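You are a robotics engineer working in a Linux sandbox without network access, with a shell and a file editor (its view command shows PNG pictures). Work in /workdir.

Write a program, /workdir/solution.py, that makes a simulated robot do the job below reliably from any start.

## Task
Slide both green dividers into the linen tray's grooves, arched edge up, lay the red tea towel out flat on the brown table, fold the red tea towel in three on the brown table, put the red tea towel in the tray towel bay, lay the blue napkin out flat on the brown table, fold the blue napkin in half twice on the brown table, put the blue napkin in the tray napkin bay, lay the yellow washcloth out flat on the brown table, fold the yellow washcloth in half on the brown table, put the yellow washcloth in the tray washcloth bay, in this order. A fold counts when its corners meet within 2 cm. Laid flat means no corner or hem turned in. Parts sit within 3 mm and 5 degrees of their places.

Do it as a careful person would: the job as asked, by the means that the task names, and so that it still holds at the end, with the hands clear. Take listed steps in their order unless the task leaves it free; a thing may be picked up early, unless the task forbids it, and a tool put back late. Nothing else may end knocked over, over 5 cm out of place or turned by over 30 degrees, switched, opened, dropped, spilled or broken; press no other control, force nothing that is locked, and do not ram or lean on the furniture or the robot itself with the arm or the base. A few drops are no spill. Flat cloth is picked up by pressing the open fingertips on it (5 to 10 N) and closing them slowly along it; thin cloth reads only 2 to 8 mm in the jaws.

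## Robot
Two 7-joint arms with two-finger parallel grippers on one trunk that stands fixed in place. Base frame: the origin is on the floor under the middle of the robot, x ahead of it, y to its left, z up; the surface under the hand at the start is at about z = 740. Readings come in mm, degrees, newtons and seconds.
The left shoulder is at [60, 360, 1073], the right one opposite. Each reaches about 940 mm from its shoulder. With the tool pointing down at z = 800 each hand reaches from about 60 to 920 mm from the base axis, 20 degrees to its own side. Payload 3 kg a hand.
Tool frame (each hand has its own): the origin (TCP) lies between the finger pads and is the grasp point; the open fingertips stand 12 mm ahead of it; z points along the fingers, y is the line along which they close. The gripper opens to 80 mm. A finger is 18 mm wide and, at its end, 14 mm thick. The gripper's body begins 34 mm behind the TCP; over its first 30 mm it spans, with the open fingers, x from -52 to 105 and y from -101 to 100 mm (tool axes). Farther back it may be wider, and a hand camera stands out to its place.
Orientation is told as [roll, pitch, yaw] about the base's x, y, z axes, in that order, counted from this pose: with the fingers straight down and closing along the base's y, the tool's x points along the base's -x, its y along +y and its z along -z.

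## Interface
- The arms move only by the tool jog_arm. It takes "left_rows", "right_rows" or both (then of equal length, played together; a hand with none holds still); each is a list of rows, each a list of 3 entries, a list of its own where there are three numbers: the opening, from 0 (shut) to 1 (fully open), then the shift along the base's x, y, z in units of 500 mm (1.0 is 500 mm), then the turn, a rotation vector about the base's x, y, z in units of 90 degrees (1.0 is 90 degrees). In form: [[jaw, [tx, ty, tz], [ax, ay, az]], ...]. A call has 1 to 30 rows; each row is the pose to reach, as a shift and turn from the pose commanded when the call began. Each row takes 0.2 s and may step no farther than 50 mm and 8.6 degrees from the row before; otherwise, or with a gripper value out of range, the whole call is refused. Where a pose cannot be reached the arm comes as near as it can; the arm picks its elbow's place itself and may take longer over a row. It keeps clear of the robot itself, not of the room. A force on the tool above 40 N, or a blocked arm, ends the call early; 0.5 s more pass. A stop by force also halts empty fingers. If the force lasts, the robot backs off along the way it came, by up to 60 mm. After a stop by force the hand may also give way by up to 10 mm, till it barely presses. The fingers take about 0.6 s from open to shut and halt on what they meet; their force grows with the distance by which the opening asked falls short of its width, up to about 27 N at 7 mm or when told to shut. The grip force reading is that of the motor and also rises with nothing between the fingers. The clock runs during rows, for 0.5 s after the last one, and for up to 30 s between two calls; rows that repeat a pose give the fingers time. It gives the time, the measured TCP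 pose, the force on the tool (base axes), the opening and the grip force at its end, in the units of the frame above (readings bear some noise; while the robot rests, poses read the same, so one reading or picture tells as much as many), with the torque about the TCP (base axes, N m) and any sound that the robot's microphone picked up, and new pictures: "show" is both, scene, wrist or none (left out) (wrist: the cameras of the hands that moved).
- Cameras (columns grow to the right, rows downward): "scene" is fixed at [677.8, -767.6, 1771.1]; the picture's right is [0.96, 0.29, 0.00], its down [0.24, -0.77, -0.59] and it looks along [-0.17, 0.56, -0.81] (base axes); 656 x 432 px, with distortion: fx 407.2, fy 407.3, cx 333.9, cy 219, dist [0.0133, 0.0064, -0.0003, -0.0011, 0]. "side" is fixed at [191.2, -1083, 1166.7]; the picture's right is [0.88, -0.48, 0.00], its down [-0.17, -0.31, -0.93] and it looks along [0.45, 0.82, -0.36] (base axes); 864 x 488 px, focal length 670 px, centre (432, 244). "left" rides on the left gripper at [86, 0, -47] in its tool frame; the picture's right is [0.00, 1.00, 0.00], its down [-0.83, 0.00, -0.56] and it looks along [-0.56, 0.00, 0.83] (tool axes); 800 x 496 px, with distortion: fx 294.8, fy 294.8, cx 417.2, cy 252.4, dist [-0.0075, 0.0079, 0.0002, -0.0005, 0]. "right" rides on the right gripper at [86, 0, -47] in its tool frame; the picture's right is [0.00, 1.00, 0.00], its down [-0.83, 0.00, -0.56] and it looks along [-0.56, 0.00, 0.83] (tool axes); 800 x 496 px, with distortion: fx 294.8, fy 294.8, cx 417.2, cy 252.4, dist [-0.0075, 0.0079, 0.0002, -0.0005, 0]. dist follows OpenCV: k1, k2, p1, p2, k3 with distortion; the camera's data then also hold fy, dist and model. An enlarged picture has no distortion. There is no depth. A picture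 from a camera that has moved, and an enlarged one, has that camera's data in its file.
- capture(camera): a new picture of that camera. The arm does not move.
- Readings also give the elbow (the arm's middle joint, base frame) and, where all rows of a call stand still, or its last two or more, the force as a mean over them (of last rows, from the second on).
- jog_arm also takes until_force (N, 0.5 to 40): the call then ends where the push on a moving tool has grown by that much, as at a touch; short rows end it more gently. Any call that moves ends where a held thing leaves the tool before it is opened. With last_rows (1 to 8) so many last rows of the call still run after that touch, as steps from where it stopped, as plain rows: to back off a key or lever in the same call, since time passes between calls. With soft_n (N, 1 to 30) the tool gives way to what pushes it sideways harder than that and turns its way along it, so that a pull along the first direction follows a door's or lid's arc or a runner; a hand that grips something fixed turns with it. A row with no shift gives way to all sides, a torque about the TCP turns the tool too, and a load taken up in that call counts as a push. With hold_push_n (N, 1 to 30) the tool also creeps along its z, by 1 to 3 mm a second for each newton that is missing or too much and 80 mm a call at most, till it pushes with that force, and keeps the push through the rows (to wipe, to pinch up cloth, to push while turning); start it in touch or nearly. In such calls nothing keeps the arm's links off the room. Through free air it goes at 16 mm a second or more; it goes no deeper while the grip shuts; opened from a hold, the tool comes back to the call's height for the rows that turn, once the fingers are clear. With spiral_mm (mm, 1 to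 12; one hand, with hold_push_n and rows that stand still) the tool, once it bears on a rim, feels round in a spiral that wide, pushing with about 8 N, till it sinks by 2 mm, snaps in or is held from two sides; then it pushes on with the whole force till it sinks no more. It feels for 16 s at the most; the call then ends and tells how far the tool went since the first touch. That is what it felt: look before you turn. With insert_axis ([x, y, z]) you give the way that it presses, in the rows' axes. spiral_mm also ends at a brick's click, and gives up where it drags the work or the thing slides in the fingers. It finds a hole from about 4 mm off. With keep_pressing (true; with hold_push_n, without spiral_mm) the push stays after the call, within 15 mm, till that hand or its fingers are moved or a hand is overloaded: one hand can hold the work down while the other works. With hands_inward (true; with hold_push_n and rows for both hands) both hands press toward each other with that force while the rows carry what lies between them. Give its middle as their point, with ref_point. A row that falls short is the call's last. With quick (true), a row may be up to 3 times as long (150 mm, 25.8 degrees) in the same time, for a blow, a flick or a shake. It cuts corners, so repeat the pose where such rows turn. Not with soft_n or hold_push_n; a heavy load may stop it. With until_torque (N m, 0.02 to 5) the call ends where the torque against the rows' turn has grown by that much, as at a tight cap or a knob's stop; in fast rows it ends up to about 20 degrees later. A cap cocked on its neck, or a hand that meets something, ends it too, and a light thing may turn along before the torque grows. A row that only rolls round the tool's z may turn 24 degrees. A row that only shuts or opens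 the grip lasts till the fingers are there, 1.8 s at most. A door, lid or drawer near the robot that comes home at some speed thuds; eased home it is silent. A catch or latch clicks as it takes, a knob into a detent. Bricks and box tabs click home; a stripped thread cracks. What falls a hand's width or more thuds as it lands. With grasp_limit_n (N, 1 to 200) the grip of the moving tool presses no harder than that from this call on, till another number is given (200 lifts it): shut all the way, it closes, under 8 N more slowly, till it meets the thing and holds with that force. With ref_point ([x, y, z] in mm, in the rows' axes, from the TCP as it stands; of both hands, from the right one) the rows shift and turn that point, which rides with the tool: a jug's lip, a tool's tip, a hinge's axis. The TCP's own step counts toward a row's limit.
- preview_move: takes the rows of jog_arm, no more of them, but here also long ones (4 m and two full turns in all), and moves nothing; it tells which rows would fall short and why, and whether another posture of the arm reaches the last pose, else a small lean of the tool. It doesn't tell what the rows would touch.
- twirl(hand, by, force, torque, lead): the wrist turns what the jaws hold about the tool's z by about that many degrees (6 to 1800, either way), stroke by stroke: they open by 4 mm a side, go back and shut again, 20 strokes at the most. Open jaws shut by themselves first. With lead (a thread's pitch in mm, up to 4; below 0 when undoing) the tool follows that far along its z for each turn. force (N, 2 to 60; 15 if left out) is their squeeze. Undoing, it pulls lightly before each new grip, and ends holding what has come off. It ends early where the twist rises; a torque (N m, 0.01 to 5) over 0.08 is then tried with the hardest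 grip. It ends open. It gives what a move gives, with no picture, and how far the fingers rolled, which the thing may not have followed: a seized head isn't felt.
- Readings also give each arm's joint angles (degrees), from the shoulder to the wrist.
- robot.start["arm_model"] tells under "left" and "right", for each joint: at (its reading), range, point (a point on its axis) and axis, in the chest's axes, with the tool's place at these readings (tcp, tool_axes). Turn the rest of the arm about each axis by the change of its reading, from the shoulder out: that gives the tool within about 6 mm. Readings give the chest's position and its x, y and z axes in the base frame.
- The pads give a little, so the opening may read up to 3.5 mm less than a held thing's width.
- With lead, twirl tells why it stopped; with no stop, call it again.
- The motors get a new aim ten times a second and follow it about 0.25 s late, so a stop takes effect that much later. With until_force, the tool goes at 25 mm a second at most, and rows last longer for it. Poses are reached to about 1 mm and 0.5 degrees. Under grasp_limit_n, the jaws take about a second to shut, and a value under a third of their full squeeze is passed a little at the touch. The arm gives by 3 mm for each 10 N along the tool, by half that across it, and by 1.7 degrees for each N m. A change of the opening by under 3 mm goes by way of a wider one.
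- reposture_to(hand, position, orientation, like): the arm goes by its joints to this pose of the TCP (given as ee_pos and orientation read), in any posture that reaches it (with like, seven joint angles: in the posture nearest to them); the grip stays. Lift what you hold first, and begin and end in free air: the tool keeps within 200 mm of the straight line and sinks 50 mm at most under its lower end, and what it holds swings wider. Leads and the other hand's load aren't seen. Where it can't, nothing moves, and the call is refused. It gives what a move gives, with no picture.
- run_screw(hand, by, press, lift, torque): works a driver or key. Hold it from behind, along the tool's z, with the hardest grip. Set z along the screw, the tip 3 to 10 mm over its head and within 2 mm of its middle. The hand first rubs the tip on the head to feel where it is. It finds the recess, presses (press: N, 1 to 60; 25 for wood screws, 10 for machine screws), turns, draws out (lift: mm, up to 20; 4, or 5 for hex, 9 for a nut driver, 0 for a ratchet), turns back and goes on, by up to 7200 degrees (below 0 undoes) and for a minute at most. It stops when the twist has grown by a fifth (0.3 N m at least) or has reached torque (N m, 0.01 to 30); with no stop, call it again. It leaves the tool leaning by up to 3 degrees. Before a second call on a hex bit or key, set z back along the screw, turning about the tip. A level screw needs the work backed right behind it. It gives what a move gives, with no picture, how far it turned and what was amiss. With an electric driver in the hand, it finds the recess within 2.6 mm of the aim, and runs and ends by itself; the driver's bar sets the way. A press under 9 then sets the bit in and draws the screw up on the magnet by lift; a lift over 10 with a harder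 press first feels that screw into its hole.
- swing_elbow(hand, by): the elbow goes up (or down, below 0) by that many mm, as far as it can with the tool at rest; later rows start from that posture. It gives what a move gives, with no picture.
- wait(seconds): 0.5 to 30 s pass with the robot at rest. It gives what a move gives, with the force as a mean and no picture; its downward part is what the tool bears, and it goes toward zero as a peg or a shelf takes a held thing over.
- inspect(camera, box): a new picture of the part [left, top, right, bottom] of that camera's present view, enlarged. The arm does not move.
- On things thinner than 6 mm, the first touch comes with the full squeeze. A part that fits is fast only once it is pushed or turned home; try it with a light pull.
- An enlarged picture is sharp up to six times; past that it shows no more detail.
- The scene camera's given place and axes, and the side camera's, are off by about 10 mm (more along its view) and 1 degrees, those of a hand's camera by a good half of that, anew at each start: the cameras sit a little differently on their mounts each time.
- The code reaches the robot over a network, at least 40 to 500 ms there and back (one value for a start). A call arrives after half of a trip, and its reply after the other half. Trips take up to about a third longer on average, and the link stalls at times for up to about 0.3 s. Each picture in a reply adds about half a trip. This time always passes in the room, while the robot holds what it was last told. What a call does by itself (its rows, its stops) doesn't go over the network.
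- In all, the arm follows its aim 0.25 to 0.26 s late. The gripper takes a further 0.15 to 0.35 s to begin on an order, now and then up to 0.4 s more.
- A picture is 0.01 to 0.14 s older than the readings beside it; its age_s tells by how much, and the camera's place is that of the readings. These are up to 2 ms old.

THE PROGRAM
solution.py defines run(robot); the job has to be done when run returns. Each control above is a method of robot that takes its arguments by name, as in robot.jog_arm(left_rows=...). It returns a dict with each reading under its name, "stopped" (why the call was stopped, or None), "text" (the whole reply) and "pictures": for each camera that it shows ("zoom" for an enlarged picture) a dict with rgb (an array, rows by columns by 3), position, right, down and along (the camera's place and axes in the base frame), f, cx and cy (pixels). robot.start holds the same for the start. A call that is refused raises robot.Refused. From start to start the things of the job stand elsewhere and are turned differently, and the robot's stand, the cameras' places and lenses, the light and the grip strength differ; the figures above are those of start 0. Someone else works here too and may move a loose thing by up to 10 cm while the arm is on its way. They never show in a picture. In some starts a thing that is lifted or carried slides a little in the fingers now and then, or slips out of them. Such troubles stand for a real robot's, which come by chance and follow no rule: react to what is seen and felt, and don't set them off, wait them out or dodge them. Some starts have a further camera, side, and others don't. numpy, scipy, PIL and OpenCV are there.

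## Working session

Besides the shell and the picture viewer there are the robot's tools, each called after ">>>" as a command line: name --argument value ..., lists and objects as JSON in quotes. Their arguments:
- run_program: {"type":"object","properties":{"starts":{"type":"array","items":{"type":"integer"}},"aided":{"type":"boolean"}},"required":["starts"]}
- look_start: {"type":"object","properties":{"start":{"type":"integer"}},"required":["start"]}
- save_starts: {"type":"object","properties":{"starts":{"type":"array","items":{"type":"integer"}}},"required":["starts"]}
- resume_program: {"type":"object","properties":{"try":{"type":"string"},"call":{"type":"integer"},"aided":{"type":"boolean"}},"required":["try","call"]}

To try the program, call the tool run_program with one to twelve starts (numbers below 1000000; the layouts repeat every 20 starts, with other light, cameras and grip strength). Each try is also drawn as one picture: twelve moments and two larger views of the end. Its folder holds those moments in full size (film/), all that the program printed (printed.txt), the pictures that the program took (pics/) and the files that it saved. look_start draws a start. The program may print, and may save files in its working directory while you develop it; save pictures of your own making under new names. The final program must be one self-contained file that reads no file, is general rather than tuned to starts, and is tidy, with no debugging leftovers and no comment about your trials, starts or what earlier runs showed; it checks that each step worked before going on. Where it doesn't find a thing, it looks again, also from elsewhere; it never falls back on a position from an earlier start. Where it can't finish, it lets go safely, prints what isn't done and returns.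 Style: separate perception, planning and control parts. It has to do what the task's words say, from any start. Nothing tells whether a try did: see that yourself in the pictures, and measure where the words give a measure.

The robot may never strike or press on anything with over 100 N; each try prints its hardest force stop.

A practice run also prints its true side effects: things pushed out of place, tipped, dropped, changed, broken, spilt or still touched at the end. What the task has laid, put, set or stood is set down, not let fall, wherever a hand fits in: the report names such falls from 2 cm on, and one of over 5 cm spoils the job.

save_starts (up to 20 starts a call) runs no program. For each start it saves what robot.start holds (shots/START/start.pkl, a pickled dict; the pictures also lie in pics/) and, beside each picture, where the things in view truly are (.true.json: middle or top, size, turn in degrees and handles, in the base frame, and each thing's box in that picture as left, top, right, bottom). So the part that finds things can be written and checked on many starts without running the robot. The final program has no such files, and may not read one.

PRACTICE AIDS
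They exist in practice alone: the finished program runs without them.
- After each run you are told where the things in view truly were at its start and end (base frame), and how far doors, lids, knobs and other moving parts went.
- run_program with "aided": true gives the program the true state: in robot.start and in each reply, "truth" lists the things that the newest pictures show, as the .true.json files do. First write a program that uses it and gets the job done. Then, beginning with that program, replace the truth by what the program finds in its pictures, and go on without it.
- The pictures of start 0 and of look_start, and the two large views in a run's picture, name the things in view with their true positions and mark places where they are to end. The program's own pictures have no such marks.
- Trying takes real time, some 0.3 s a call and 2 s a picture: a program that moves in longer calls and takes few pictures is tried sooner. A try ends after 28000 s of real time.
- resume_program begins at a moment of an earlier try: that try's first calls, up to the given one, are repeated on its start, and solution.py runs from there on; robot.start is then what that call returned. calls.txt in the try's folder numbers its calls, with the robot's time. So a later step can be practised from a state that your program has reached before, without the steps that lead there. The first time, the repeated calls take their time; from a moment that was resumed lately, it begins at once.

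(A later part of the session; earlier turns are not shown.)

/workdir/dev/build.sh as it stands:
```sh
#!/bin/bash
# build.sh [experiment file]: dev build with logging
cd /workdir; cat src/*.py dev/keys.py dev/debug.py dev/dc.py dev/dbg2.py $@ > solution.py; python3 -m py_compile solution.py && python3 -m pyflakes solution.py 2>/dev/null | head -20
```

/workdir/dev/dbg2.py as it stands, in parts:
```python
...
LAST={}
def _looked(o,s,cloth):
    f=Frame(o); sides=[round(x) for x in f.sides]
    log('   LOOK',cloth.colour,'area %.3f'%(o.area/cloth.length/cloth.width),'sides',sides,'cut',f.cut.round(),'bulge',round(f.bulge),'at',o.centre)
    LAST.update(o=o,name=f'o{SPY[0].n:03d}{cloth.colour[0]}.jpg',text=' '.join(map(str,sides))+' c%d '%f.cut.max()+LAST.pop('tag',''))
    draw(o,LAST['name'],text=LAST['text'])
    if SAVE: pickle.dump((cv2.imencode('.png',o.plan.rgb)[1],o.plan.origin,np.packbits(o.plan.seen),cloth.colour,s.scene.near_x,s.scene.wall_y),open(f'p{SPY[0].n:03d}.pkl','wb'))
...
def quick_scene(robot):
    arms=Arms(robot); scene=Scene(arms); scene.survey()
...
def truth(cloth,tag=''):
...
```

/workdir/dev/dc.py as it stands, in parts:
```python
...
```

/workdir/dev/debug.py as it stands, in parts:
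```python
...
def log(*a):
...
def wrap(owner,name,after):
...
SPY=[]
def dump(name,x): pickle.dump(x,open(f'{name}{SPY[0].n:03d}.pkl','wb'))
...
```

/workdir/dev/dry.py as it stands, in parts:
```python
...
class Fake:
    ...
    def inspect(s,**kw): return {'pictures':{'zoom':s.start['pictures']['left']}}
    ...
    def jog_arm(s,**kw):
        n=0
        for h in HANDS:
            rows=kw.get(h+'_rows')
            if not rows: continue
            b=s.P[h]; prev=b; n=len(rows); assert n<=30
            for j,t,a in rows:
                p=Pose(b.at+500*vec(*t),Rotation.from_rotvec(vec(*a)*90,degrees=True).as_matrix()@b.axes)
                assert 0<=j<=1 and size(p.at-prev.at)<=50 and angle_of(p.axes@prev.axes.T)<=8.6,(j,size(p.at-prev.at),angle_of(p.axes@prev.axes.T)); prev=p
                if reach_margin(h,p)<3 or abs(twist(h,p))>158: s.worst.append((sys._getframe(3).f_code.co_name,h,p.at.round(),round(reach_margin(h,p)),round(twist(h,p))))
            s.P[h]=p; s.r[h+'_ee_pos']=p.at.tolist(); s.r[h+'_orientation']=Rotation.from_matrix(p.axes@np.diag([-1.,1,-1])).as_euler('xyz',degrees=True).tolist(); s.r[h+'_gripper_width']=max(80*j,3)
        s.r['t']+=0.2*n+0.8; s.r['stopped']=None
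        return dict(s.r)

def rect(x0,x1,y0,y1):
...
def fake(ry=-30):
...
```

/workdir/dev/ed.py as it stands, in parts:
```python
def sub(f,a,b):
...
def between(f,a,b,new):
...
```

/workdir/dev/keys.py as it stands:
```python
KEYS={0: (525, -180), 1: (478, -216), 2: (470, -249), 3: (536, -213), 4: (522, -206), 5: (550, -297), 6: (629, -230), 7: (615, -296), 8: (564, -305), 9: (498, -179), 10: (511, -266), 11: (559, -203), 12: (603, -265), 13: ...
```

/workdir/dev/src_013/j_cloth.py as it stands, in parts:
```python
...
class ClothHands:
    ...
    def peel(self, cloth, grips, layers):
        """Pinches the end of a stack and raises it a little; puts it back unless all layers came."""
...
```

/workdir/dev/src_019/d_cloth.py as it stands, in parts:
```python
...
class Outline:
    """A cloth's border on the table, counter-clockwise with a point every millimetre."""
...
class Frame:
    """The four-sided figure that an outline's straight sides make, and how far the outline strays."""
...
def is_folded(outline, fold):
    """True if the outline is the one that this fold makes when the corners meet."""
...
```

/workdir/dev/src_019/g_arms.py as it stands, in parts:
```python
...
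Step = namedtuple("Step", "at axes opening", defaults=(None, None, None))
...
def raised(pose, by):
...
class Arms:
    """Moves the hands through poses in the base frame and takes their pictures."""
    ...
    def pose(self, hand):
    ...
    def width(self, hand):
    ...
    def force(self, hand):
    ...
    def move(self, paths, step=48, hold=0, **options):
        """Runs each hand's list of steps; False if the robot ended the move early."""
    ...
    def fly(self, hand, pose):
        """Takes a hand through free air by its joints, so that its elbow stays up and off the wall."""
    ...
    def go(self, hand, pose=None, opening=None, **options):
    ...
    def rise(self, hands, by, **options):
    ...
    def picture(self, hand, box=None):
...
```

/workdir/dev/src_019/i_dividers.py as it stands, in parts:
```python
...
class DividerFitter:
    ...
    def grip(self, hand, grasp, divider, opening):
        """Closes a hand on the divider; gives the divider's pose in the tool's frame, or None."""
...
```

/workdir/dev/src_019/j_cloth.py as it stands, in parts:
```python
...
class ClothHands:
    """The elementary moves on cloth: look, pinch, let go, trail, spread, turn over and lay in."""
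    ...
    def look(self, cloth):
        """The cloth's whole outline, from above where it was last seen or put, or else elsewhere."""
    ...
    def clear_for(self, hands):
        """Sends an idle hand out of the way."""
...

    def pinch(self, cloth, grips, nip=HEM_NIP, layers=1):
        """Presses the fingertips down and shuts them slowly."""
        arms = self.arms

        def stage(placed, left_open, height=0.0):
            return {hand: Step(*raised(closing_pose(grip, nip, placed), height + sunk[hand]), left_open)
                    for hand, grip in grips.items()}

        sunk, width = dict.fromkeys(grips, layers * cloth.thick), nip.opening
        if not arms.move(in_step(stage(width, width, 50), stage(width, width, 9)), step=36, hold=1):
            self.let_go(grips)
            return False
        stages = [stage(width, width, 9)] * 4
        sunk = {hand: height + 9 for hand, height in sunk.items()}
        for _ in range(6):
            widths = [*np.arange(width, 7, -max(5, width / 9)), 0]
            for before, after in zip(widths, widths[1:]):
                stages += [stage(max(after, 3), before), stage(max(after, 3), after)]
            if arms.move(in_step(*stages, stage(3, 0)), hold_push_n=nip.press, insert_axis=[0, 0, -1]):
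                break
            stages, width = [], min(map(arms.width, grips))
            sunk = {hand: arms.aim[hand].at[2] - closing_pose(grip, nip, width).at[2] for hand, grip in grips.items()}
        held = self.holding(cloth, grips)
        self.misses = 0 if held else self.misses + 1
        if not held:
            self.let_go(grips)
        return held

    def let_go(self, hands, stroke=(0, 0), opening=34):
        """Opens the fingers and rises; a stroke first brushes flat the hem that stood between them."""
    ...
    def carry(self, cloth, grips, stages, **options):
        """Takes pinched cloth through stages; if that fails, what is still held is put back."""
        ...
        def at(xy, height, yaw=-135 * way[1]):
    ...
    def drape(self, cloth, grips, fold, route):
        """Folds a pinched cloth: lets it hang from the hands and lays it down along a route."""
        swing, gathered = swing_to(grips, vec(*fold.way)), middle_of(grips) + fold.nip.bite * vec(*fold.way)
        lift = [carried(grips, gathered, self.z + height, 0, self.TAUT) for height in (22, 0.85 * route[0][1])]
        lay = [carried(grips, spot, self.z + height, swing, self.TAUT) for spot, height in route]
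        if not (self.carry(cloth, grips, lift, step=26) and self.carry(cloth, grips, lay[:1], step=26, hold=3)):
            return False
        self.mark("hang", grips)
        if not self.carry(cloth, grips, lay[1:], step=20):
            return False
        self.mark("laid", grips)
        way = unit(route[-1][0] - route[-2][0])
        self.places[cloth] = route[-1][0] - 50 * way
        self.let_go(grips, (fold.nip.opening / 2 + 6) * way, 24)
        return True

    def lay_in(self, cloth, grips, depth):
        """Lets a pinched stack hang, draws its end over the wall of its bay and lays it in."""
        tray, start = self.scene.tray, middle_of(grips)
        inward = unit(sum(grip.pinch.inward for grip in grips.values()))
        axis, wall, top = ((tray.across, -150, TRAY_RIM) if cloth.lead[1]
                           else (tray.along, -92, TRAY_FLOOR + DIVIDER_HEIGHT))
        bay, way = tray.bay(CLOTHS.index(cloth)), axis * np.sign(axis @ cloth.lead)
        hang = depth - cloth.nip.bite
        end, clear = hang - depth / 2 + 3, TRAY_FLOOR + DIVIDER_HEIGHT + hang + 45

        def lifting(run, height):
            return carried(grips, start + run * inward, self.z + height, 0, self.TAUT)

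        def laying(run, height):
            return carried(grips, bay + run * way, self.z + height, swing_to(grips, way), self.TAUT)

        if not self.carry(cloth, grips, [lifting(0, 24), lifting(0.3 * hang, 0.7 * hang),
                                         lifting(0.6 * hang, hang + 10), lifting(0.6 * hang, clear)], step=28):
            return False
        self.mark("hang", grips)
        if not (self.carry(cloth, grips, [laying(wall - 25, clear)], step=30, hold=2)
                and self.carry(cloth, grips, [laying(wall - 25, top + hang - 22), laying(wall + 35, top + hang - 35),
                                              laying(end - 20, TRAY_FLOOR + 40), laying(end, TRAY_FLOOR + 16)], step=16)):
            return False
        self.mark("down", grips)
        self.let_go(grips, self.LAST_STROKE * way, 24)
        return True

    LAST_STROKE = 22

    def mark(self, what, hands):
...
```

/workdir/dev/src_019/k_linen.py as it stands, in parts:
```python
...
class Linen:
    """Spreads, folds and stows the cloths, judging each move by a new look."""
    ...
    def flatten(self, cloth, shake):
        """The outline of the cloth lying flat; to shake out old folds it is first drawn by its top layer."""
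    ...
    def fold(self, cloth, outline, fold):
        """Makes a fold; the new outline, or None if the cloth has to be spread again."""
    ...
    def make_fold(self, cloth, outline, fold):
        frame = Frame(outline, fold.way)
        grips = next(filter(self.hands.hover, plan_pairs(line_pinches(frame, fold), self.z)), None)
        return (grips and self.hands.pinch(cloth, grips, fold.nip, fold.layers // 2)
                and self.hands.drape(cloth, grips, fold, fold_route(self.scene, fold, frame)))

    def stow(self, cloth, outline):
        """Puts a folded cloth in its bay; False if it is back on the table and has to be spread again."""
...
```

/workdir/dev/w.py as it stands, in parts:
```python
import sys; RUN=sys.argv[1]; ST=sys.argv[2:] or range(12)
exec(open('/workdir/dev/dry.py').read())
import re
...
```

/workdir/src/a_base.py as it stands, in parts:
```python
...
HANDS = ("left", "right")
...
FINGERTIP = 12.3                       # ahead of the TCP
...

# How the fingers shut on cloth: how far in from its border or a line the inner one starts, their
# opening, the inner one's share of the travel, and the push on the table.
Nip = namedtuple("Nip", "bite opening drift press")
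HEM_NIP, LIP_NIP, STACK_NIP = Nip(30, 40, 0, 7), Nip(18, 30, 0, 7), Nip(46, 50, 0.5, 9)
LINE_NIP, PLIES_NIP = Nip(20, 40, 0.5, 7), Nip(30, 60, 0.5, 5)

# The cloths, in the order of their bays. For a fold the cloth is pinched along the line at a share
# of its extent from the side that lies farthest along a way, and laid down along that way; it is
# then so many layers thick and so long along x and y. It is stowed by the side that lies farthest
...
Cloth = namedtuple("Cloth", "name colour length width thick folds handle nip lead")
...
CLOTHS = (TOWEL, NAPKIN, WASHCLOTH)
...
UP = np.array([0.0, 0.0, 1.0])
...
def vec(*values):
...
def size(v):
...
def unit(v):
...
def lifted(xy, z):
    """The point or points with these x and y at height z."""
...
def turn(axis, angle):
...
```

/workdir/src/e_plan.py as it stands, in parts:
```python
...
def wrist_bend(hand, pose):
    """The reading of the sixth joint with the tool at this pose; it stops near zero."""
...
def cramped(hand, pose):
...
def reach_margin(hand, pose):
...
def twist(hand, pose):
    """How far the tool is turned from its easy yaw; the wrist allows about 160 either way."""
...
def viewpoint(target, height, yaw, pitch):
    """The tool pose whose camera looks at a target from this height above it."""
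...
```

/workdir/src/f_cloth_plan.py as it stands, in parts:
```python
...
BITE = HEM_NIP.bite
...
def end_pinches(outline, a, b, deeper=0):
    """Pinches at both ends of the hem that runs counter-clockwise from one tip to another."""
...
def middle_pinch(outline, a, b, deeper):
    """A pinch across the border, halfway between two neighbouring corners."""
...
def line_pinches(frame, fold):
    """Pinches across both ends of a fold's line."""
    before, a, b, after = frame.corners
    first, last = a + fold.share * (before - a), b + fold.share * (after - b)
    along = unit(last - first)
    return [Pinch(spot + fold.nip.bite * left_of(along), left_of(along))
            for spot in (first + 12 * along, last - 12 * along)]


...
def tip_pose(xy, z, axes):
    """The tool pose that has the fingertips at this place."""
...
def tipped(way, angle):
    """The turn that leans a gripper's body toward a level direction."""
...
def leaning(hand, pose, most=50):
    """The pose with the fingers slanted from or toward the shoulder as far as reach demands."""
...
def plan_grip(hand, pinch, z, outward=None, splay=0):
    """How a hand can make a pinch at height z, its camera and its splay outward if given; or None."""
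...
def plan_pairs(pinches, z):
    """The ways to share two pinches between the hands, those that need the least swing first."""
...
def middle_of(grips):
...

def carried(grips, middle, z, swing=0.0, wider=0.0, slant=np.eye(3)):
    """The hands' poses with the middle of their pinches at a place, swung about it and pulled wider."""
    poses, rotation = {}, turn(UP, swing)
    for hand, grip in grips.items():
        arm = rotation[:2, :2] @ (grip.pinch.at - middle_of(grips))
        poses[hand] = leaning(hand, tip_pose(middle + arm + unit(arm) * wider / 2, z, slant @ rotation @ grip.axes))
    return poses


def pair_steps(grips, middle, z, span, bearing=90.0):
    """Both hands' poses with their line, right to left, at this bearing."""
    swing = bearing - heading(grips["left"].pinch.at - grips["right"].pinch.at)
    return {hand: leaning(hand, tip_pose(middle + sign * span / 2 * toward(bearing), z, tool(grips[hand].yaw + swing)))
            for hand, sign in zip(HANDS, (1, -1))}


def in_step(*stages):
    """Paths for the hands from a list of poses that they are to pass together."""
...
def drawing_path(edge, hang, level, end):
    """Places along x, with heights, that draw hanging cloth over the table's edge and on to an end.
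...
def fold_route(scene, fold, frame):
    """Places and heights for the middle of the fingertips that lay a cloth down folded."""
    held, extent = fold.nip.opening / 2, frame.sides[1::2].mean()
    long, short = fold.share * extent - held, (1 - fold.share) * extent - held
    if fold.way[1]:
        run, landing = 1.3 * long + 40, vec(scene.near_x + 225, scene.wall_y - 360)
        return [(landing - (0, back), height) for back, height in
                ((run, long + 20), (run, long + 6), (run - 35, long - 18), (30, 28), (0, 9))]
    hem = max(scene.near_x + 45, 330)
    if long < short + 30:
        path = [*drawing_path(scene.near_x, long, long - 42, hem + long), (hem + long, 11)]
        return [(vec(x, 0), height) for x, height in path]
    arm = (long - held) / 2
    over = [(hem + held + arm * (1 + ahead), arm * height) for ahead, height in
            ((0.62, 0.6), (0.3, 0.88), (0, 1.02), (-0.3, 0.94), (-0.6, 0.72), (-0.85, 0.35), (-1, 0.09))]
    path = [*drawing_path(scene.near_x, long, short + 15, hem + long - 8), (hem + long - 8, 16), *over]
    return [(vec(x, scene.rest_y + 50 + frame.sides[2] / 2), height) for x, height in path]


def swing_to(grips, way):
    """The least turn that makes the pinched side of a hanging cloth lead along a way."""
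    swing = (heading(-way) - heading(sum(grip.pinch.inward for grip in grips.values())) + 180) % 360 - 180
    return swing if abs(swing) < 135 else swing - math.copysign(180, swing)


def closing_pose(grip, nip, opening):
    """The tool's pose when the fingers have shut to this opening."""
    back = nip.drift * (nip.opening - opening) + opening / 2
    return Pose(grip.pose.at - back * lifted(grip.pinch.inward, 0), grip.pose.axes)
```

```bash
cd /workdir; cat > /tmp/p2.py <<'E'
from ed import *
between('src/a_base.py','# How the fingers shut on cloth','# The cloths, in the order','''# How the fingers shut on cloth: how far in from its border or a line the inner one starts, their
# opening, the inner one's share of the travel, the push on the table, how much lower the outer one
# stands, and how far the right hand first pushes the top layer's hem back.
Nip = namedtuple("Nip", "bite opening drift press step peel", defaults=(0, 0))
HEM_NIP, SPINE_NIP, STACK_NIP = Nip(30, 40, 0, 7), Nip(46, 54, 0, 9, 2.5), Nip(46, 50, 0.5, 9)
LINE_NIP, PLIES_NIP = Nip(20, 40, 0.5, 7), Nip(22, 44, 0.5, 7, peel=10)

''')
s=open('/workdir/src/a_base.py').read().replace('LIP_NIP','SPINE_NIP'); open('/workdir/src/a_base.py','w').write(s)
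between('src/f_cloth_plan.py','def closing_pose(',None,'''def closing_pose(grip, nip, opening):
    """The tool's pose when the fingers have shut to this opening."""
    inward = lifted(grip.pinch.inward, 0)
    slant = tipped(-grip.pinch.inward, math.degrees(math.asin(nip.step / (max(opening, 18) + 14))))
    pad = grip.pose.at + FINGERTIP * grip.pose.axes[:, 2] - inward * nip.drift * (nip.opening - opening)
    return tip_pose(pad - inward * opening / 2, pad[2] - (slant @ inward)[2] * opening / 2, slant @ grip.pose.axes)
''')
between('src/f_cloth_plan.py','def carried(','def pair_steps(','''def carried(grips, middle, z, swing=0.0, wider=0.0):
    """The hands' poses with the middle of their pinches at a place, swung about it and pulled wider.

    Hands that stand close together gain room near the robot by slanting alike, not each its own way.
    """
    rotation = turn(UP, swing)
    arms = {hand: rotation[:2, :2] @ (grip.pinch.at - middle_of(grips)) for hand, grip in grips.items()}
    close = 0 < max(map(size, arms.values())) < 80
    for slant in range(0, 34 if close else 1, 3):
        poses = {hand: tip_pose(middle + arm + unit(arm) * wider / 2, z, tipped(vec(1, 0), slant) @ rotation @ grips[hand].axes)
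                 for hand, arm in arms.items()}
        if not any(cramped(hand, pose) for hand, pose in poses.items()):
            break
    return {hand: leaning(hand, pose) for hand, pose in poses.items()}


''')
sub('src/f_cloth_plan.py','for spot in (first + 12 * along, last - 12 * along)]','for spot in (first + 13.5 * along, last - 13.5 * along)]')
sub('src/f_cloth_plan.py','vec(scene.near_x + 225, scene.wall_y - 360)','vec(scene.near_x + 255, scene.wall_y - 385)')
sub('src/f_cloth_plan.py','''def swing_to(''','''def strain(grips, spot, z, way):
    """How far the hands have to lean at the most, to lay their cloth down at a spot along a way."""
    return max(size(pose.axes[:2, 2]) for pose in carried(grips, spot, z, swing_to(grips, way)).values())


def swing_to(''')
sub('src/k_linen.py','''        grips = next(filter(self.hands.hover, plan_pairs(line_pinches(frame, fold), self.z)), None)
        return (grips and self.hands.pinch(cloth, grips, fold.nip, fold.layers // 2)
                and self.hands.drape(cloth, grips, fold, fold_route(self.scene, fold, frame)))
''','''        route = fold_route(self.scene, fold, frame)
        options = [grips for grips in plan_pairs(line_pinches(frame, fold), self.z)
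                   if not fold.way[1] or grips["left"].pinch.at[0] > grips["right"].pinch.at[0]]
        grips = next(filter(self.hands.hover, options), None)
        return (grips and self.hands.pinch(cloth, grips, fold.nip, fold.layers // 2)
                and self.hands.drape(cloth, grips, fold, route))
''')
between('src/f_cloth_plan.py','def strain(','def swing_to(','')
sub('src/j_cloth.py','''    def pinch(self, cloth, grips, nip=HEM_NIP, layers=1):
        """Presses the fingertips down and shuts them slowly."""
        arms = self.arms
''','''    def peel(self, grips, nip):
        """Pushes a stack's top hem back, so that the right fingertips come to stand on the layer beneath."""
        arms, start = self.arms, closing_pose(grips["right"], nip, nip.opening)
        way = lifted(unit(grips["left"].pinch.at - grips["right"].pinch.at), 0)
        arms.move({"right": [Step(*raised(start, 50), nip.opening), raised(start, 10)]}, step=36, hold=1)
        arms.move({"right": [Step()] * 6 + [Step(arms.aim["right"].at + nip.peel * way)]},
                  step=3, hold=1, hold_push_n=3, insert_axis=[0, 0, -1])
        arms.rise(["right"], 14)

    def pinch(self, cloth, grips, nip=HEM_NIP, layers=1):
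        """Presses the fingertips down and shuts them slowly."""
        arms = self.arms
        if nip.peel:
            self.peel(grips, nip)
''')
sub('src/j_cloth.py','''        lay = [carried(grips, spot, self.z + height, swing, self.TAUT) for spot, height in route]
        if not (self.carry(cloth, grips, lift, step=26) and self.carry(cloth, grips, lay[:1], step=26, hold=3)):''','''        over = [carried(grips, gathered + share * (route[0][0] - gathered), self.z + route[0][1], share * swing, self.TAUT)
                for share in (0.25, 0.5, 0.75, 1)]
        lay = [carried(grips, spot, self.z + height, swing, self.TAUT) for spot, height in route]
        if not (self.carry(cloth, grips, lift, step=26) and self.carry(cloth, grips, over, step=26, hold=3)):''')
sub('src/j_cloth.py','''        self.let_go(grips, self.LAST_STROKE * way, 24)
        return True

    LAST_STROKE = 22
''','''        self.let_go(grips, min(cloth.nip.bite - 10, -wall - 40 - end) * way, 22)
        return True
''')
sub('dev/dry.py',"if reach_margin(h,p)<3 or abs(twist(h,p))>158: s.worst.append((sys._getframe(3).f_code.co_name,h,p.at.round(),round(reach_margin(h,p)),round(twist(h,p))))","if reach_margin(h,p)<3 or abs(twist(h,p))>158 or wrist_bend(h,p)<3: s.worst.append((sys._getframe(3).f_code.co_name,sys._getframe(4).f_code.co_name,h,p.at.round(),round(reach_margin(h,p)),round(twist(h,p)),round(wrist_bend(h,p))))")
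E
PYTHONPATH=dev python3 /tmp/p2.py; dev/build.sh; cat /tmp/d3.py
```

```text
exec(open('/workdir/dev/dry.py').read())
import copy
O={k:(c,dict(c.__dict__)) for k,c in (('L',Linen),('H',ClothHands))}
for key in range(6):
    for c,d in O.values():
        for n,f in d.items():
            if callable(f): setattr(c,n,f)
    fk,L=fake(); quick_scene=lambda r:(L.arms,L.scene); state={}
    def lk(s,c):
        tag=LAST.get('tag') or ('B' if not state.get((c,'first')) else None); state[c,'first']=1
        R={('red',None):(355,775,10,262),('red','F1'):(342,482,10,262),('blue',None):(352,642,10,300),('blue','F1'):(377,667,146,291),('blue','F2'):(342,487,-72,72),('yellow',None):(352,612,10,270),('yellow','F1'):(342,476,-130,130)}
        o=rect(*R.get((c.colour,tag),(400,600,50,300))); _looked(o,s,c); return o
    def lb(s,c):
        s.clear_for(['right']); n=state[c]=state.get(c,0)+1
        if n in(1,3,4): return None
        b=s.scene.tray.bay(CLOTHS.index(c)); e=vec(*c.folds[-1].extent)/2+(20*(n==2),0)
        o=rect(500-e[0],500+e[0],-e[1],e[1]); p=o.plan; p.origin=p.origin+b-(500,0); p.xy=p.xy+b-(500,0); return Outline(p,o.mask)
    SAVE=False; ClothHands.look=lk; ClothHands.look_in_bay=lb; Linen.make_room=lambda s,c:None; LIMIT=5000
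    fk.start['pictures']['zoom']=fk.start['pictures']['left']
    EXP(SPY[0],key); print(key,round(fk.r['t']),fk.worst[:4])
```

```bash
cd /workdir; cat > dev/x9.py <<'E'
exec_parts=None
def wide(arms,hands,tag,box=(167,168,667,478),px=(600,372)):
    for h in hands:
        p=SPY[0].r.inspect(camera=h,box=list(box))['pictures']['zoom']
        cv2.imwrite(f'f{SPY[0].n:03d}_{tag}_{h[0]}.jpg',cv2.resize(p['rgb'][:,:,::-1],px,interpolation=cv2.INTER_AREA))
def near(arms,hands,tag): wide(arms,hands,tag,(247,200,587,410))
def close_look(arms,o,tag,hands=HANDS):
    lo,hi=o.points[:,1].min(),o.points[:,1].max()
    P={'left':viewpoint(vec(o.centre[0],hi-15,742),150,-90,-12),'right':viewpoint(vec(o.centre[0],lo+15,742),150,90,-12)}
    if P['left'].at[1]>480: P['left']=viewpoint(vec(o.centre[0],hi-15,742),170,-90,5)
    for h in hands:
        if arms.fly(h,P[h]):
            arms.go(h,P[h],80,hold=1); p=arms.picture(h,[237,140,597,340])
            cv2.imwrite(f'c{SPY[0].n:03d}_{tag}_{h[0]}.jpg',cv2.resize(p['rgb'][:,:,::-1],(720,400),interpolation=cv2.INTER_AREA))
def desc(o):
    f=Frame(o); return ' '.join('%d'%s for s in f.sides)+' c%d b%d'%(f.cut.max(),f.bulge)
SPLIT={}
_move=Arms.move
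def _split(s,paths,step=48,hold=0,**k):
    if 'hold_push_n' in k and SPLIT.get('tag') and sys._getframe(1).f_code.co_name=='pinch' and SPLIT['cuts']:
        share=SPLIT['cuts'].pop(0); n=len(next(iter(paths.values()))); first=SPLIT.pop('first',0)
        m=4*first+2*int(share*(n-4*first)/2)
        _move(s,{h:p[:m] for h,p in paths.items()},step,2 if not share else 0,**k)
        log('NOTE mid',SPLIT['tag'],[(s.width(h),round(s.force(h)[2],1),round(float(s.pose(h).axes[:,0]@s.reading[h+'_ft_torque']),2),round(s.pose(h).at[2]-740,1)) for h in paths])
        near(s,[h for h in paths if h in SPLIT['hands']],SPLIT['tag']+'_%d'%len(SPLIT['cuts'])); return False
    return _move(s,paths,step,hold,**k)
Arms.move=_split
def watch(tag,cuts=(0.5,),hands=HANDS): SPLIT.update(tag=tag,cuts=list(cuts),hands=hands,first=1)
TN=dict(H=Nip(46,54,.5,9,0),A=Nip(46,54,0,9,2.5),B=Nip(32,40,0,9,2.5),C=Nip(60,68,.25,9,2),D=Nip(46,54,.5,9,2.5),E=Nip(46,54,0,9,0),F=Nip(46,49,1,9,2.5),G=Nip(46,54,0,9,4))
def stack_grips(L,c,o,nip):
    frame,deeper=Frame(o,c.handle),nip.bite-BITE
    if frame.sides[2]>200: options=plan_pairs(end_pinches(o,*frame.tips[1:3],deeper),L.z)
    else:
        g=plan_grip('right',middle_pinch(o,*frame.tips[1:3],deeper),L.z,vec(-1,-1)); options=[{'right':g}] if g else []
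    return next(filter(L.hands.hover,options),None),frame.sides[1::2].mean()
def trial(L,c,o,name,full):
    arms,H,nip=L.arms,L.hands,TN[name]; g,depth=stack_grips(L,c,o,nip); tag=c.colour[0]+name
    if not g: return log('NOTE noreach')
    watch(tag); ok=H.pinch(c,g,nip,c.folds[-1].layers); SPLIT.clear(); LAST['tag']=tag
    if not ok: return log('NOTE T',tag,'missed')
    w=[arms.width(h) for h in g]; near(arms,list(g),tag+'_shut'); at=middle_of(g)+vec(nip.drift*nip.opening,0); hang=depth-nip.bite
    way=lambda *pts:in_step(*(carried(g,vec(x,at[1]),L.z+z,0,H.TAUT*(z>20)) for x,z in pts))
    arms.move(way((at[0],24),(at[0]-0.25*hang,0.62*hang)),step=26,hold=1); 
    end=max(L.scene.near_x+45,330)+hang
    if full: arms.move(way((at[0]-0.6*hang,hang+30)),step=26,hold=3)
    wide(arms,list(g),tag+'_up'); log('NOTE T',tag,w,[arms.width(h) for h in g])
    if full: arms.move(way(*drawing_path(L.scene.near_x,hang,hang-42,end),(end,14)),step=22)
    else: arms.move(way((at[0]-8,28),(at[0]+4,14)),step=20)
    H.let_go(g,(nip.bite-10,0),22)
def instrument(L,limit):
    arms,H=L.arms,L.hands; Linen.PATIENCE=limit
    def mark(what,hands):
        who=sys._getframe(1).f_code.co_name
        if who=='lay_in' or who=='drape' and LAST.get('two'):
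            wide(arms,list(hands),who[:3]+what); log('NOTE',who,what,[arms.width(h) for h in hands])
    H.mark=mark
    def bay(o,s,c):
        log('NOTE BAY',c.colour,o and desc(o),s.scene.tray.middle,round(s.scene.tray.angle,1))
        if o:
            im=o.plan.rgb[:,:,::-1].copy(); truth(c,'bay'); pickle.dump((cv2.imencode('.png',im)[1],o.plan.origin,s.scene.tray.middle,s.scene.tray.angle),open(f'bay{SPY[0].n:03d}{c.colour[0]}.pkl','wb'))
            im=cv2.resize(im[70:330,30:370],None,fx=1.5,fy=1.5,interpolation=cv2.INTER_CUBIC); cv2.putText(im,desc(o)+' '+LAST.get('var',''),(5,380),0,.7,(255,255,255),2); cv2.imwrite(f'b{SPY[0].n:03d}{c.colour[0]}.jpg',im)
    wrap(ClothHands,'look_in_bay',bay)
    def folded(r,s,c,o,f): LAST['tag']='F%d'%f.layers
    wrap(Linen,'make_fold',folded)
    wrap(Linen,'fold',lambda r,s,c,o,f: log('NOTE FOLD',c.colour,f.layers,bool(r),desc(LAST['o']),'t=%d'%arms.reading['t']))
    wrap(Linen,'flatten',lambda r,s,c,**k: log('NOTE FLAT',c.colour,desc(r),'t=%d'%arms.reading['t']))
    wrap(Linen,'stow',lambda r,s,c,o: log('NOTE STOW',c.colour,r,LAST.get('var'),'t=%d'%arms.reading['t']))
NV=[(12,0),(8,10),(0,18),(14,0),(6,16),(10,6)]
def EXP(robot,key):
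    arms,scene=quick_scene(robot); L=Linen(arms,scene); instrument(L,LIMIT); H=L.hands; T,N,W=CLOTHS
    now=lambda: arms.reading['t']; k=key
    order=(T,N) if key%12 in (0,2,4,8,10) else (N,T)
    for c in order:
        for attempt in range(9):
            o=L.flatten(c,shake=attempt>0); LAST['two']=False
            if c is T: o=L.fold(c,o,c.folds[0]); names='ADHBGCEF'*3; names=names[k%8*3%8:][:8]
            else:
                s,peel=NV[k%6]; log('NOTE VAR',s,peel); names='ADHEB'*2; names=names[k%5:][:3]
                o=L.fold(c,o,c.folds[0]._replace(share=.5+s/580))
                if o:
                    LAST['two']=True; watch('m%d_%d'%(s,peel),(0,.5),['right'])
                    o=L.fold(c,o,c.folds[1]._replace(nip=PLIES_NIP._replace(peel=peel))); SPLIT.clear(); close_look(arms,LAST['o'],'b%d_%d'%(s,peel)+'YN'[not o])
            k+=1
            for name in names:
                if not o or now()>LIMIT-40: break
                trial(L,c,o,name,c is N); o=H.look(c); ok=is_folded(o,c.folds[-1]); log('NOTE R',ok,desc(o))
                if c is N: close_look(arms,o,'b'+name,['right'])
                f=Frame(o)
                if not ok and (f.cut.max()>22 or abs(f.sides-c.folds[-1].extent[::-1]*2).max()>25): o=None
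            if o:
                LAST['var']='ADH'[k%3]; NIPS[c.name]=TN[LAST['var']]
                if L.stow(c,o): L.waiting.remove(c); break
NIPS={}; LIMIT=860
_nip=Cloth.nip
Cloth.nip=property(lambda c: NIPS.get(c.name) or _nip.__get__(c))
E
dev/build.sh dev/x9.py; cat > /tmp/d4.py <<'E'
exec(open('/workdir/dev/dry.py').read())
O={k:(c,dict(c.__dict__)) for k,c in (('L',Linen),('H',ClothHands))}
for key in range(4):
    for c,d in O.values():
        for n,f in d.items():
            if callable(f): setattr(c,n,f)
    fk,L=fake(); quick_scene=lambda r:(L.arms,L.scene); state={}
    fk.r.update(left_ft_torque=[0,0,0],right_ft_torque=[0,0,0])
    def lk(s,c):
        tag=LAST.get('tag') or ('B' if not state.get((c,'first')) else None); state[c,'first']=1
        if tag and len(tag)==2 and tag[0] in 'rb': tag={'r':'F3','b':'F4'}[tag[0]]
        R={('red',None):(355,775,10,262),('red','F3'):(342,482,10,262),('blue',None):(352,642,10,300),('blue','F2'):(410,700,116,266),('blue','F4'):(342,487,-72,72),('yellow',None):(352,612,10,270),('yellow','F2'):(342,476,-130,130)}
        o=rect(*R.get((c.colour,tag),(400,600,50,300))); _looked(o,s,c); return o
    def lb(s,c):
        s.clear_for(['right']); n=state[c]=state.get(c,0)+1
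        if n in(1,): return None
        b=s.scene.tray.bay(CLOTHS.index(c)); e=vec(*c.folds[-1].extent)/2
        o=rect(500-e[0],500+e[0],-e[1],e[1]); p=o.plan; p.origin=p.origin+b-(500,0); p.xy=p.xy+b-(500,0); return Outline(p,o.mask)
    SAVE=False; ClothHands.look=lk; ClothHands.look_in_bay=lb; Linen.make_room=lambda s,c:None; LIMIT=5000
    fk.start['pictures']['zoom']=fk.start['pictures']['left']
    EXP(SPY[0],key); print(key,round(fk.r['t']),len(fk.worst),*fk.worst[:14],sep='\n  ')
E
cd /tmp; python3 d4.py; grep NOTE /tmp/log.txt | head -60
```

```text
0
  463
  0
1
  463
  0
2
  456
  0
3
  456
  0
NOTE FLAT red 250 418 250 418 c0 b0 t=27
NOTE FOLD red 3 True 250 138 250 138 c0 b0 t=61
NOTE mid rA [(np.float64(30.0), np.float64(-0.4), 0.0, np.float64(25.2)), (np.float64(30.0), np.float64(-0.9), 0.0, np.float64(24.3))]
NOTE T rA [3, 3] [3, 3]
NOTE R True 250 138 250 138 c0 b0
NOTE mid rD [(np.float64(30.0), np.float64(-0.4), 0.0, np.float64(25.2)), (np.float64(30.0), np.float64(-0.9), 0.0, np.float64(24.3))]
NOTE T rD [3, 3] [3, 3]
NOTE R True 250 138 250 138 c0 b0
NOTE mid rH [(np.float64(30.0), np.float64(-0.4), 0.0, np.float64(26.1)), (np.float64(30.0), np.float64(-0.9), 0.0, np.float64(25.2))]
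NOTE T rH [3, 3] [3, 3]
NOTE R True 250 138 250 138 c0 b0
NOTE mid rB [(np.float64(25.0), np.float64(-0.4), 0.0, np.float64(24.8)), (np.float64(25.0), np.float64(-0.9), 0.0, np.float64(24.4))]
NOTE T rB [3, 3] [3, 3]
NOTE R True 250 138 250 138 c0 b0
NOTE mid rG [(np.float64(30.0), np.float64(-0.4), 0.0, np.float64(24.6)), (np.float64(30.0), np.float64(-0.9), 0.0, np.float64(23.8))]
NOTE T rG [3, 3] [3, 3]
NOTE R True 250 138 250 138 c0 b0
NOTE mid rC [(np.float64(37.77777777777777), np.float64(-0.4), 0.0, np.float64(25.3)), (np.float64(37.77777777777777), np.float64(-0.9), 0.0, np.float64(24.5))]
NOTE T rC [3, 3] [3, 3]
NOTE R True 250 138 250 138 c0 b0
NOTE mid rE [(np.float64(30.0), np.float64(-0.4), 0.0, np.float64(26.1)), (np.float64(30.0), np.float64(-0.9), 0.0, np.float64(25.2))]
NOTE T rE [3, 3] [3, 3]
NOTE R True 250 138 250 138 c0 b0
NOTE mid rF [(np.float64(27.22222222222223), np.float64(-0.4), 0.0, np.float64(25.2)), (np.float64(27.22222222222223), np.float64(-0.9), 0.0, np.float64(24.4))]
NOTE T rF [3, 3] [3, 3]
NOTE R True 250 138 250 138 c0 b0
NOTE BAY red None [ 625. -480.] 0
NOTE lay_in hang [3, 3]
NOTE lay_in down [3, 3]
NOTE BAY red 250 138 250 138 c0 b0 [ 625. -480.] 0
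NOTE STOW red True D t=259
NOTE FLAT blue 288 288 288 288 c0 b0 t=285
NOTE VAR 8 10
NOTE FOLD blue 2 True 148 288 148 288 c0 b0 t=310
NOTE mid m8_10 [(44.0, np.float64(-0.4), 0.0, np.float64(24.3)), (44.0, np.float64(-0.9), 0.0, np.float64(24.3))]
NOTE mid m8_10 [(np.float64(24.0), np.float64(-0.4), 0.0, np.float64(24.3)), (np.float64(24.0), np.float64(-0.9), 0.0, np.float64(24.3))]
NOTE drape hang [3, 3]
NOTE drape laid [3, 3]
NOTE FOLD blue 4 True 142 143 142 143 c0 b0 t=345
NOTE mid bD [(np.float64(30.0), np.float64(-0.9), 0.0, np.float64(24.0))]
NOTE T bD [3] [3]
NOTE R True 142 143 142 143 c0 b0
NOTE mid bH [(np.float64(30.0), np.float64(-0.9), 0.0, np.float64(24.9))]
NOTE T bH [3] [3]
NOTE R True 142 143 142 143 c0 b0
NOTE mid bE [(np.float64(30.0), np.float64(-0.9), 0.0, np.float64(24.9))]
NOTE T bE [3] [3]
NOTE R True 142 143 142 143 c0 b0
NOTE BAY blue None [ 625. -480.] 0
NOTE lay_in hang [3]
NOTE lay_in down [3]
NOTE BAY blue 144 144 144 144 c0 b0 [ 625. -480.] 0
NOTE STOW blue True H t=463
NOTE FLAT blue 288 288 288 288 c0 b0 t=26
NOTE VAR 8 10
NOTE FOLD blue 2 True 148 288 148 288 c0 b0 t=50
NOTE mid m8_10 [(44.0, np.float64(-0.4), 0.0, np.float64(24.3)), (44.0, np.float64(-0.9), 0.0, np.float64(24.3))]
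NOTE mid m8_10 [(np.float64(24.0), np.float64(-0.4), 0.0, np.float64(24.3)), (np.float64(24.0), np.float64(-0.9), 0.0, np.float64(24.3))]
NOTE drape hang [3, 3]
NOTE drape laid [3, 3]
```

```bash
cd /workdir; cat > solution.py <<'E'
import time
def run(robot):
    a=time.time(); robot.wait(seconds=6); print('wall',round(a)%10000,round(time.time())%10000)
E
```

```text
(no output)
```

>>> run_program --starts '[0]' --aided true

```text
start 0: the program ran to its end; ended at 7 s after 1 calls; force stops 0; side effects: none; picture: runs/020_start0/film.png
truly, at the start (base frame, mm): tray divider middle [779.0, -143.0, 771.0], turned 1.0 degrees; tray divider middle [827.0, -142.0, 771.0], turned 1.0 degrees; red tea towel middle [449.0, 341.0, 761.0]; brown table top [655.0, -60.0, 740.0], turned 90.0 degrees; tray towel bay top [434.0, -480.0, 748.0], turned 90.0 degrees; blue napkin middle [675.0, 374.0, 756.0]; tray napkin bay top [625.0, -480.0, 748.0], turned 90.0 degrees; yellow washcloth middle [716.0, 123.0, 758.0]; tray washcloth bay top [817.0, -480.0, 748.0], turned 90.0 degrees; slotted rest middle [803.0, -142.0, 750.0], turned -89.0 degrees; linen tray middle [625.0, -480.0, 762.0], turned 0.0 degrees
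truly, at the end (base frame, mm): tray divider middle [779.0, -143.0, 771.0], turned 1.0 degrees; tray divider middle [827.0, -142.0, 771.0], turned 1.0 degrees; red tea towel middle [449.0, 341.0, 761.0]; brown table top [655.0, -60.0, 740.0], turned 90.0 degrees; tray towel bay top [434.0, -480.0, 748.0], turned 90.0 degrees; blue napkin middle [675.0, 374.0, 756.0]; tray napkin bay top [625.0, -480.0, 748.0], turned 90.0 degrees; yellow washcloth middle [716.0, 123.0, 758.0]; tray washcloth bay top [817.0, -480.0, 748.0], turned 90.0 degrees; slotted rest middle [803.0, -142.0, 750.0], turned -89.0 degrees; linen tray middle [625.0, -480.0, 762.0], turned 0.0 degrees
wall 6380 6392
```

>>> run_program --starts '[1]' --aided true

```text
start 1: the program ran to its end; ended at 7 s after 1 calls; force stops 0; side effects: none; picture: runs/021_start1/film.png
truly, at the start (base frame, mm): tray divider middle [652.0, -155.0, 771.0], turned 9.0 degrees; tray divider middle [699.0, -147.0, 771.0], turned 9.0 degrees; red tea towel middle [449.0, 341.0, 761.0]; brown table top [655.0, -60.0, 740.0], turned 90.0 degrees; tray towel bay top [434.0, -480.0, 748.0], turned 90.0 degrees; blue napkin middle [675.0, 374.0, 756.0]; tray napkin bay top [625.0, -480.0, 748.0], turned 90.0 degrees; yellow washcloth middle [716.0, 123.0, 758.0]; tray washcloth bay top [817.0, -480.0, 748.0], turned 90.0 degrees; slotted rest middle [675.0, -151.0, 750.0], turned -81.0 degrees; linen tray middle [625.0, -480.0, 762.0], turned 0.0 degrees
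truly, at the end (base frame, mm): tray divider middle [652.0, -155.0, 771.0], turned 9.0 degrees; tray divider middle [699.0, -147.0, 771.0], turned 9.0 degrees; red tea towel middle [449.0, 341.0, 761.0]; brown table top [655.0, -60.0, 740.0], turned 90.0 degrees; tray towel bay top [434.0, -480.0, 748.0], turned 90.0 degrees; blue napkin middle [675.0, 374.0, 756.0]; tray napkin bay top [625.0, -480.0, 748.0], turned 90.0 degrees; yellow washcloth middle [716.0, 123.0, 758.0]; tray washcloth bay top [817.0, -480.0, 748.0], turned 90.0 degrees; slotted rest middle [675.0, -151.0, 750.0], turned -81.0 degrees; linen tray middle [625.0, -480.0, 762.0], turned 0.0 degrees
wall 6454 6467
```

```bash
cd /workdir; ls -la --time-style=full-iso runs/02*/printed.txt
```

```text
-rw-r--r-- 1 agent agent 15 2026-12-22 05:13:12.092368370 +0000 runs/020_start0/printed.txt
-rw-r--r-- 1 agent agent 15 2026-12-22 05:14:26.713525898 +0000 runs/021_start1/printed.txt
```

```bash
cd /workdir; sed -i '1d' dev/x9.py; dev/build.sh dev/x9.py
```

```text
(no output)
```

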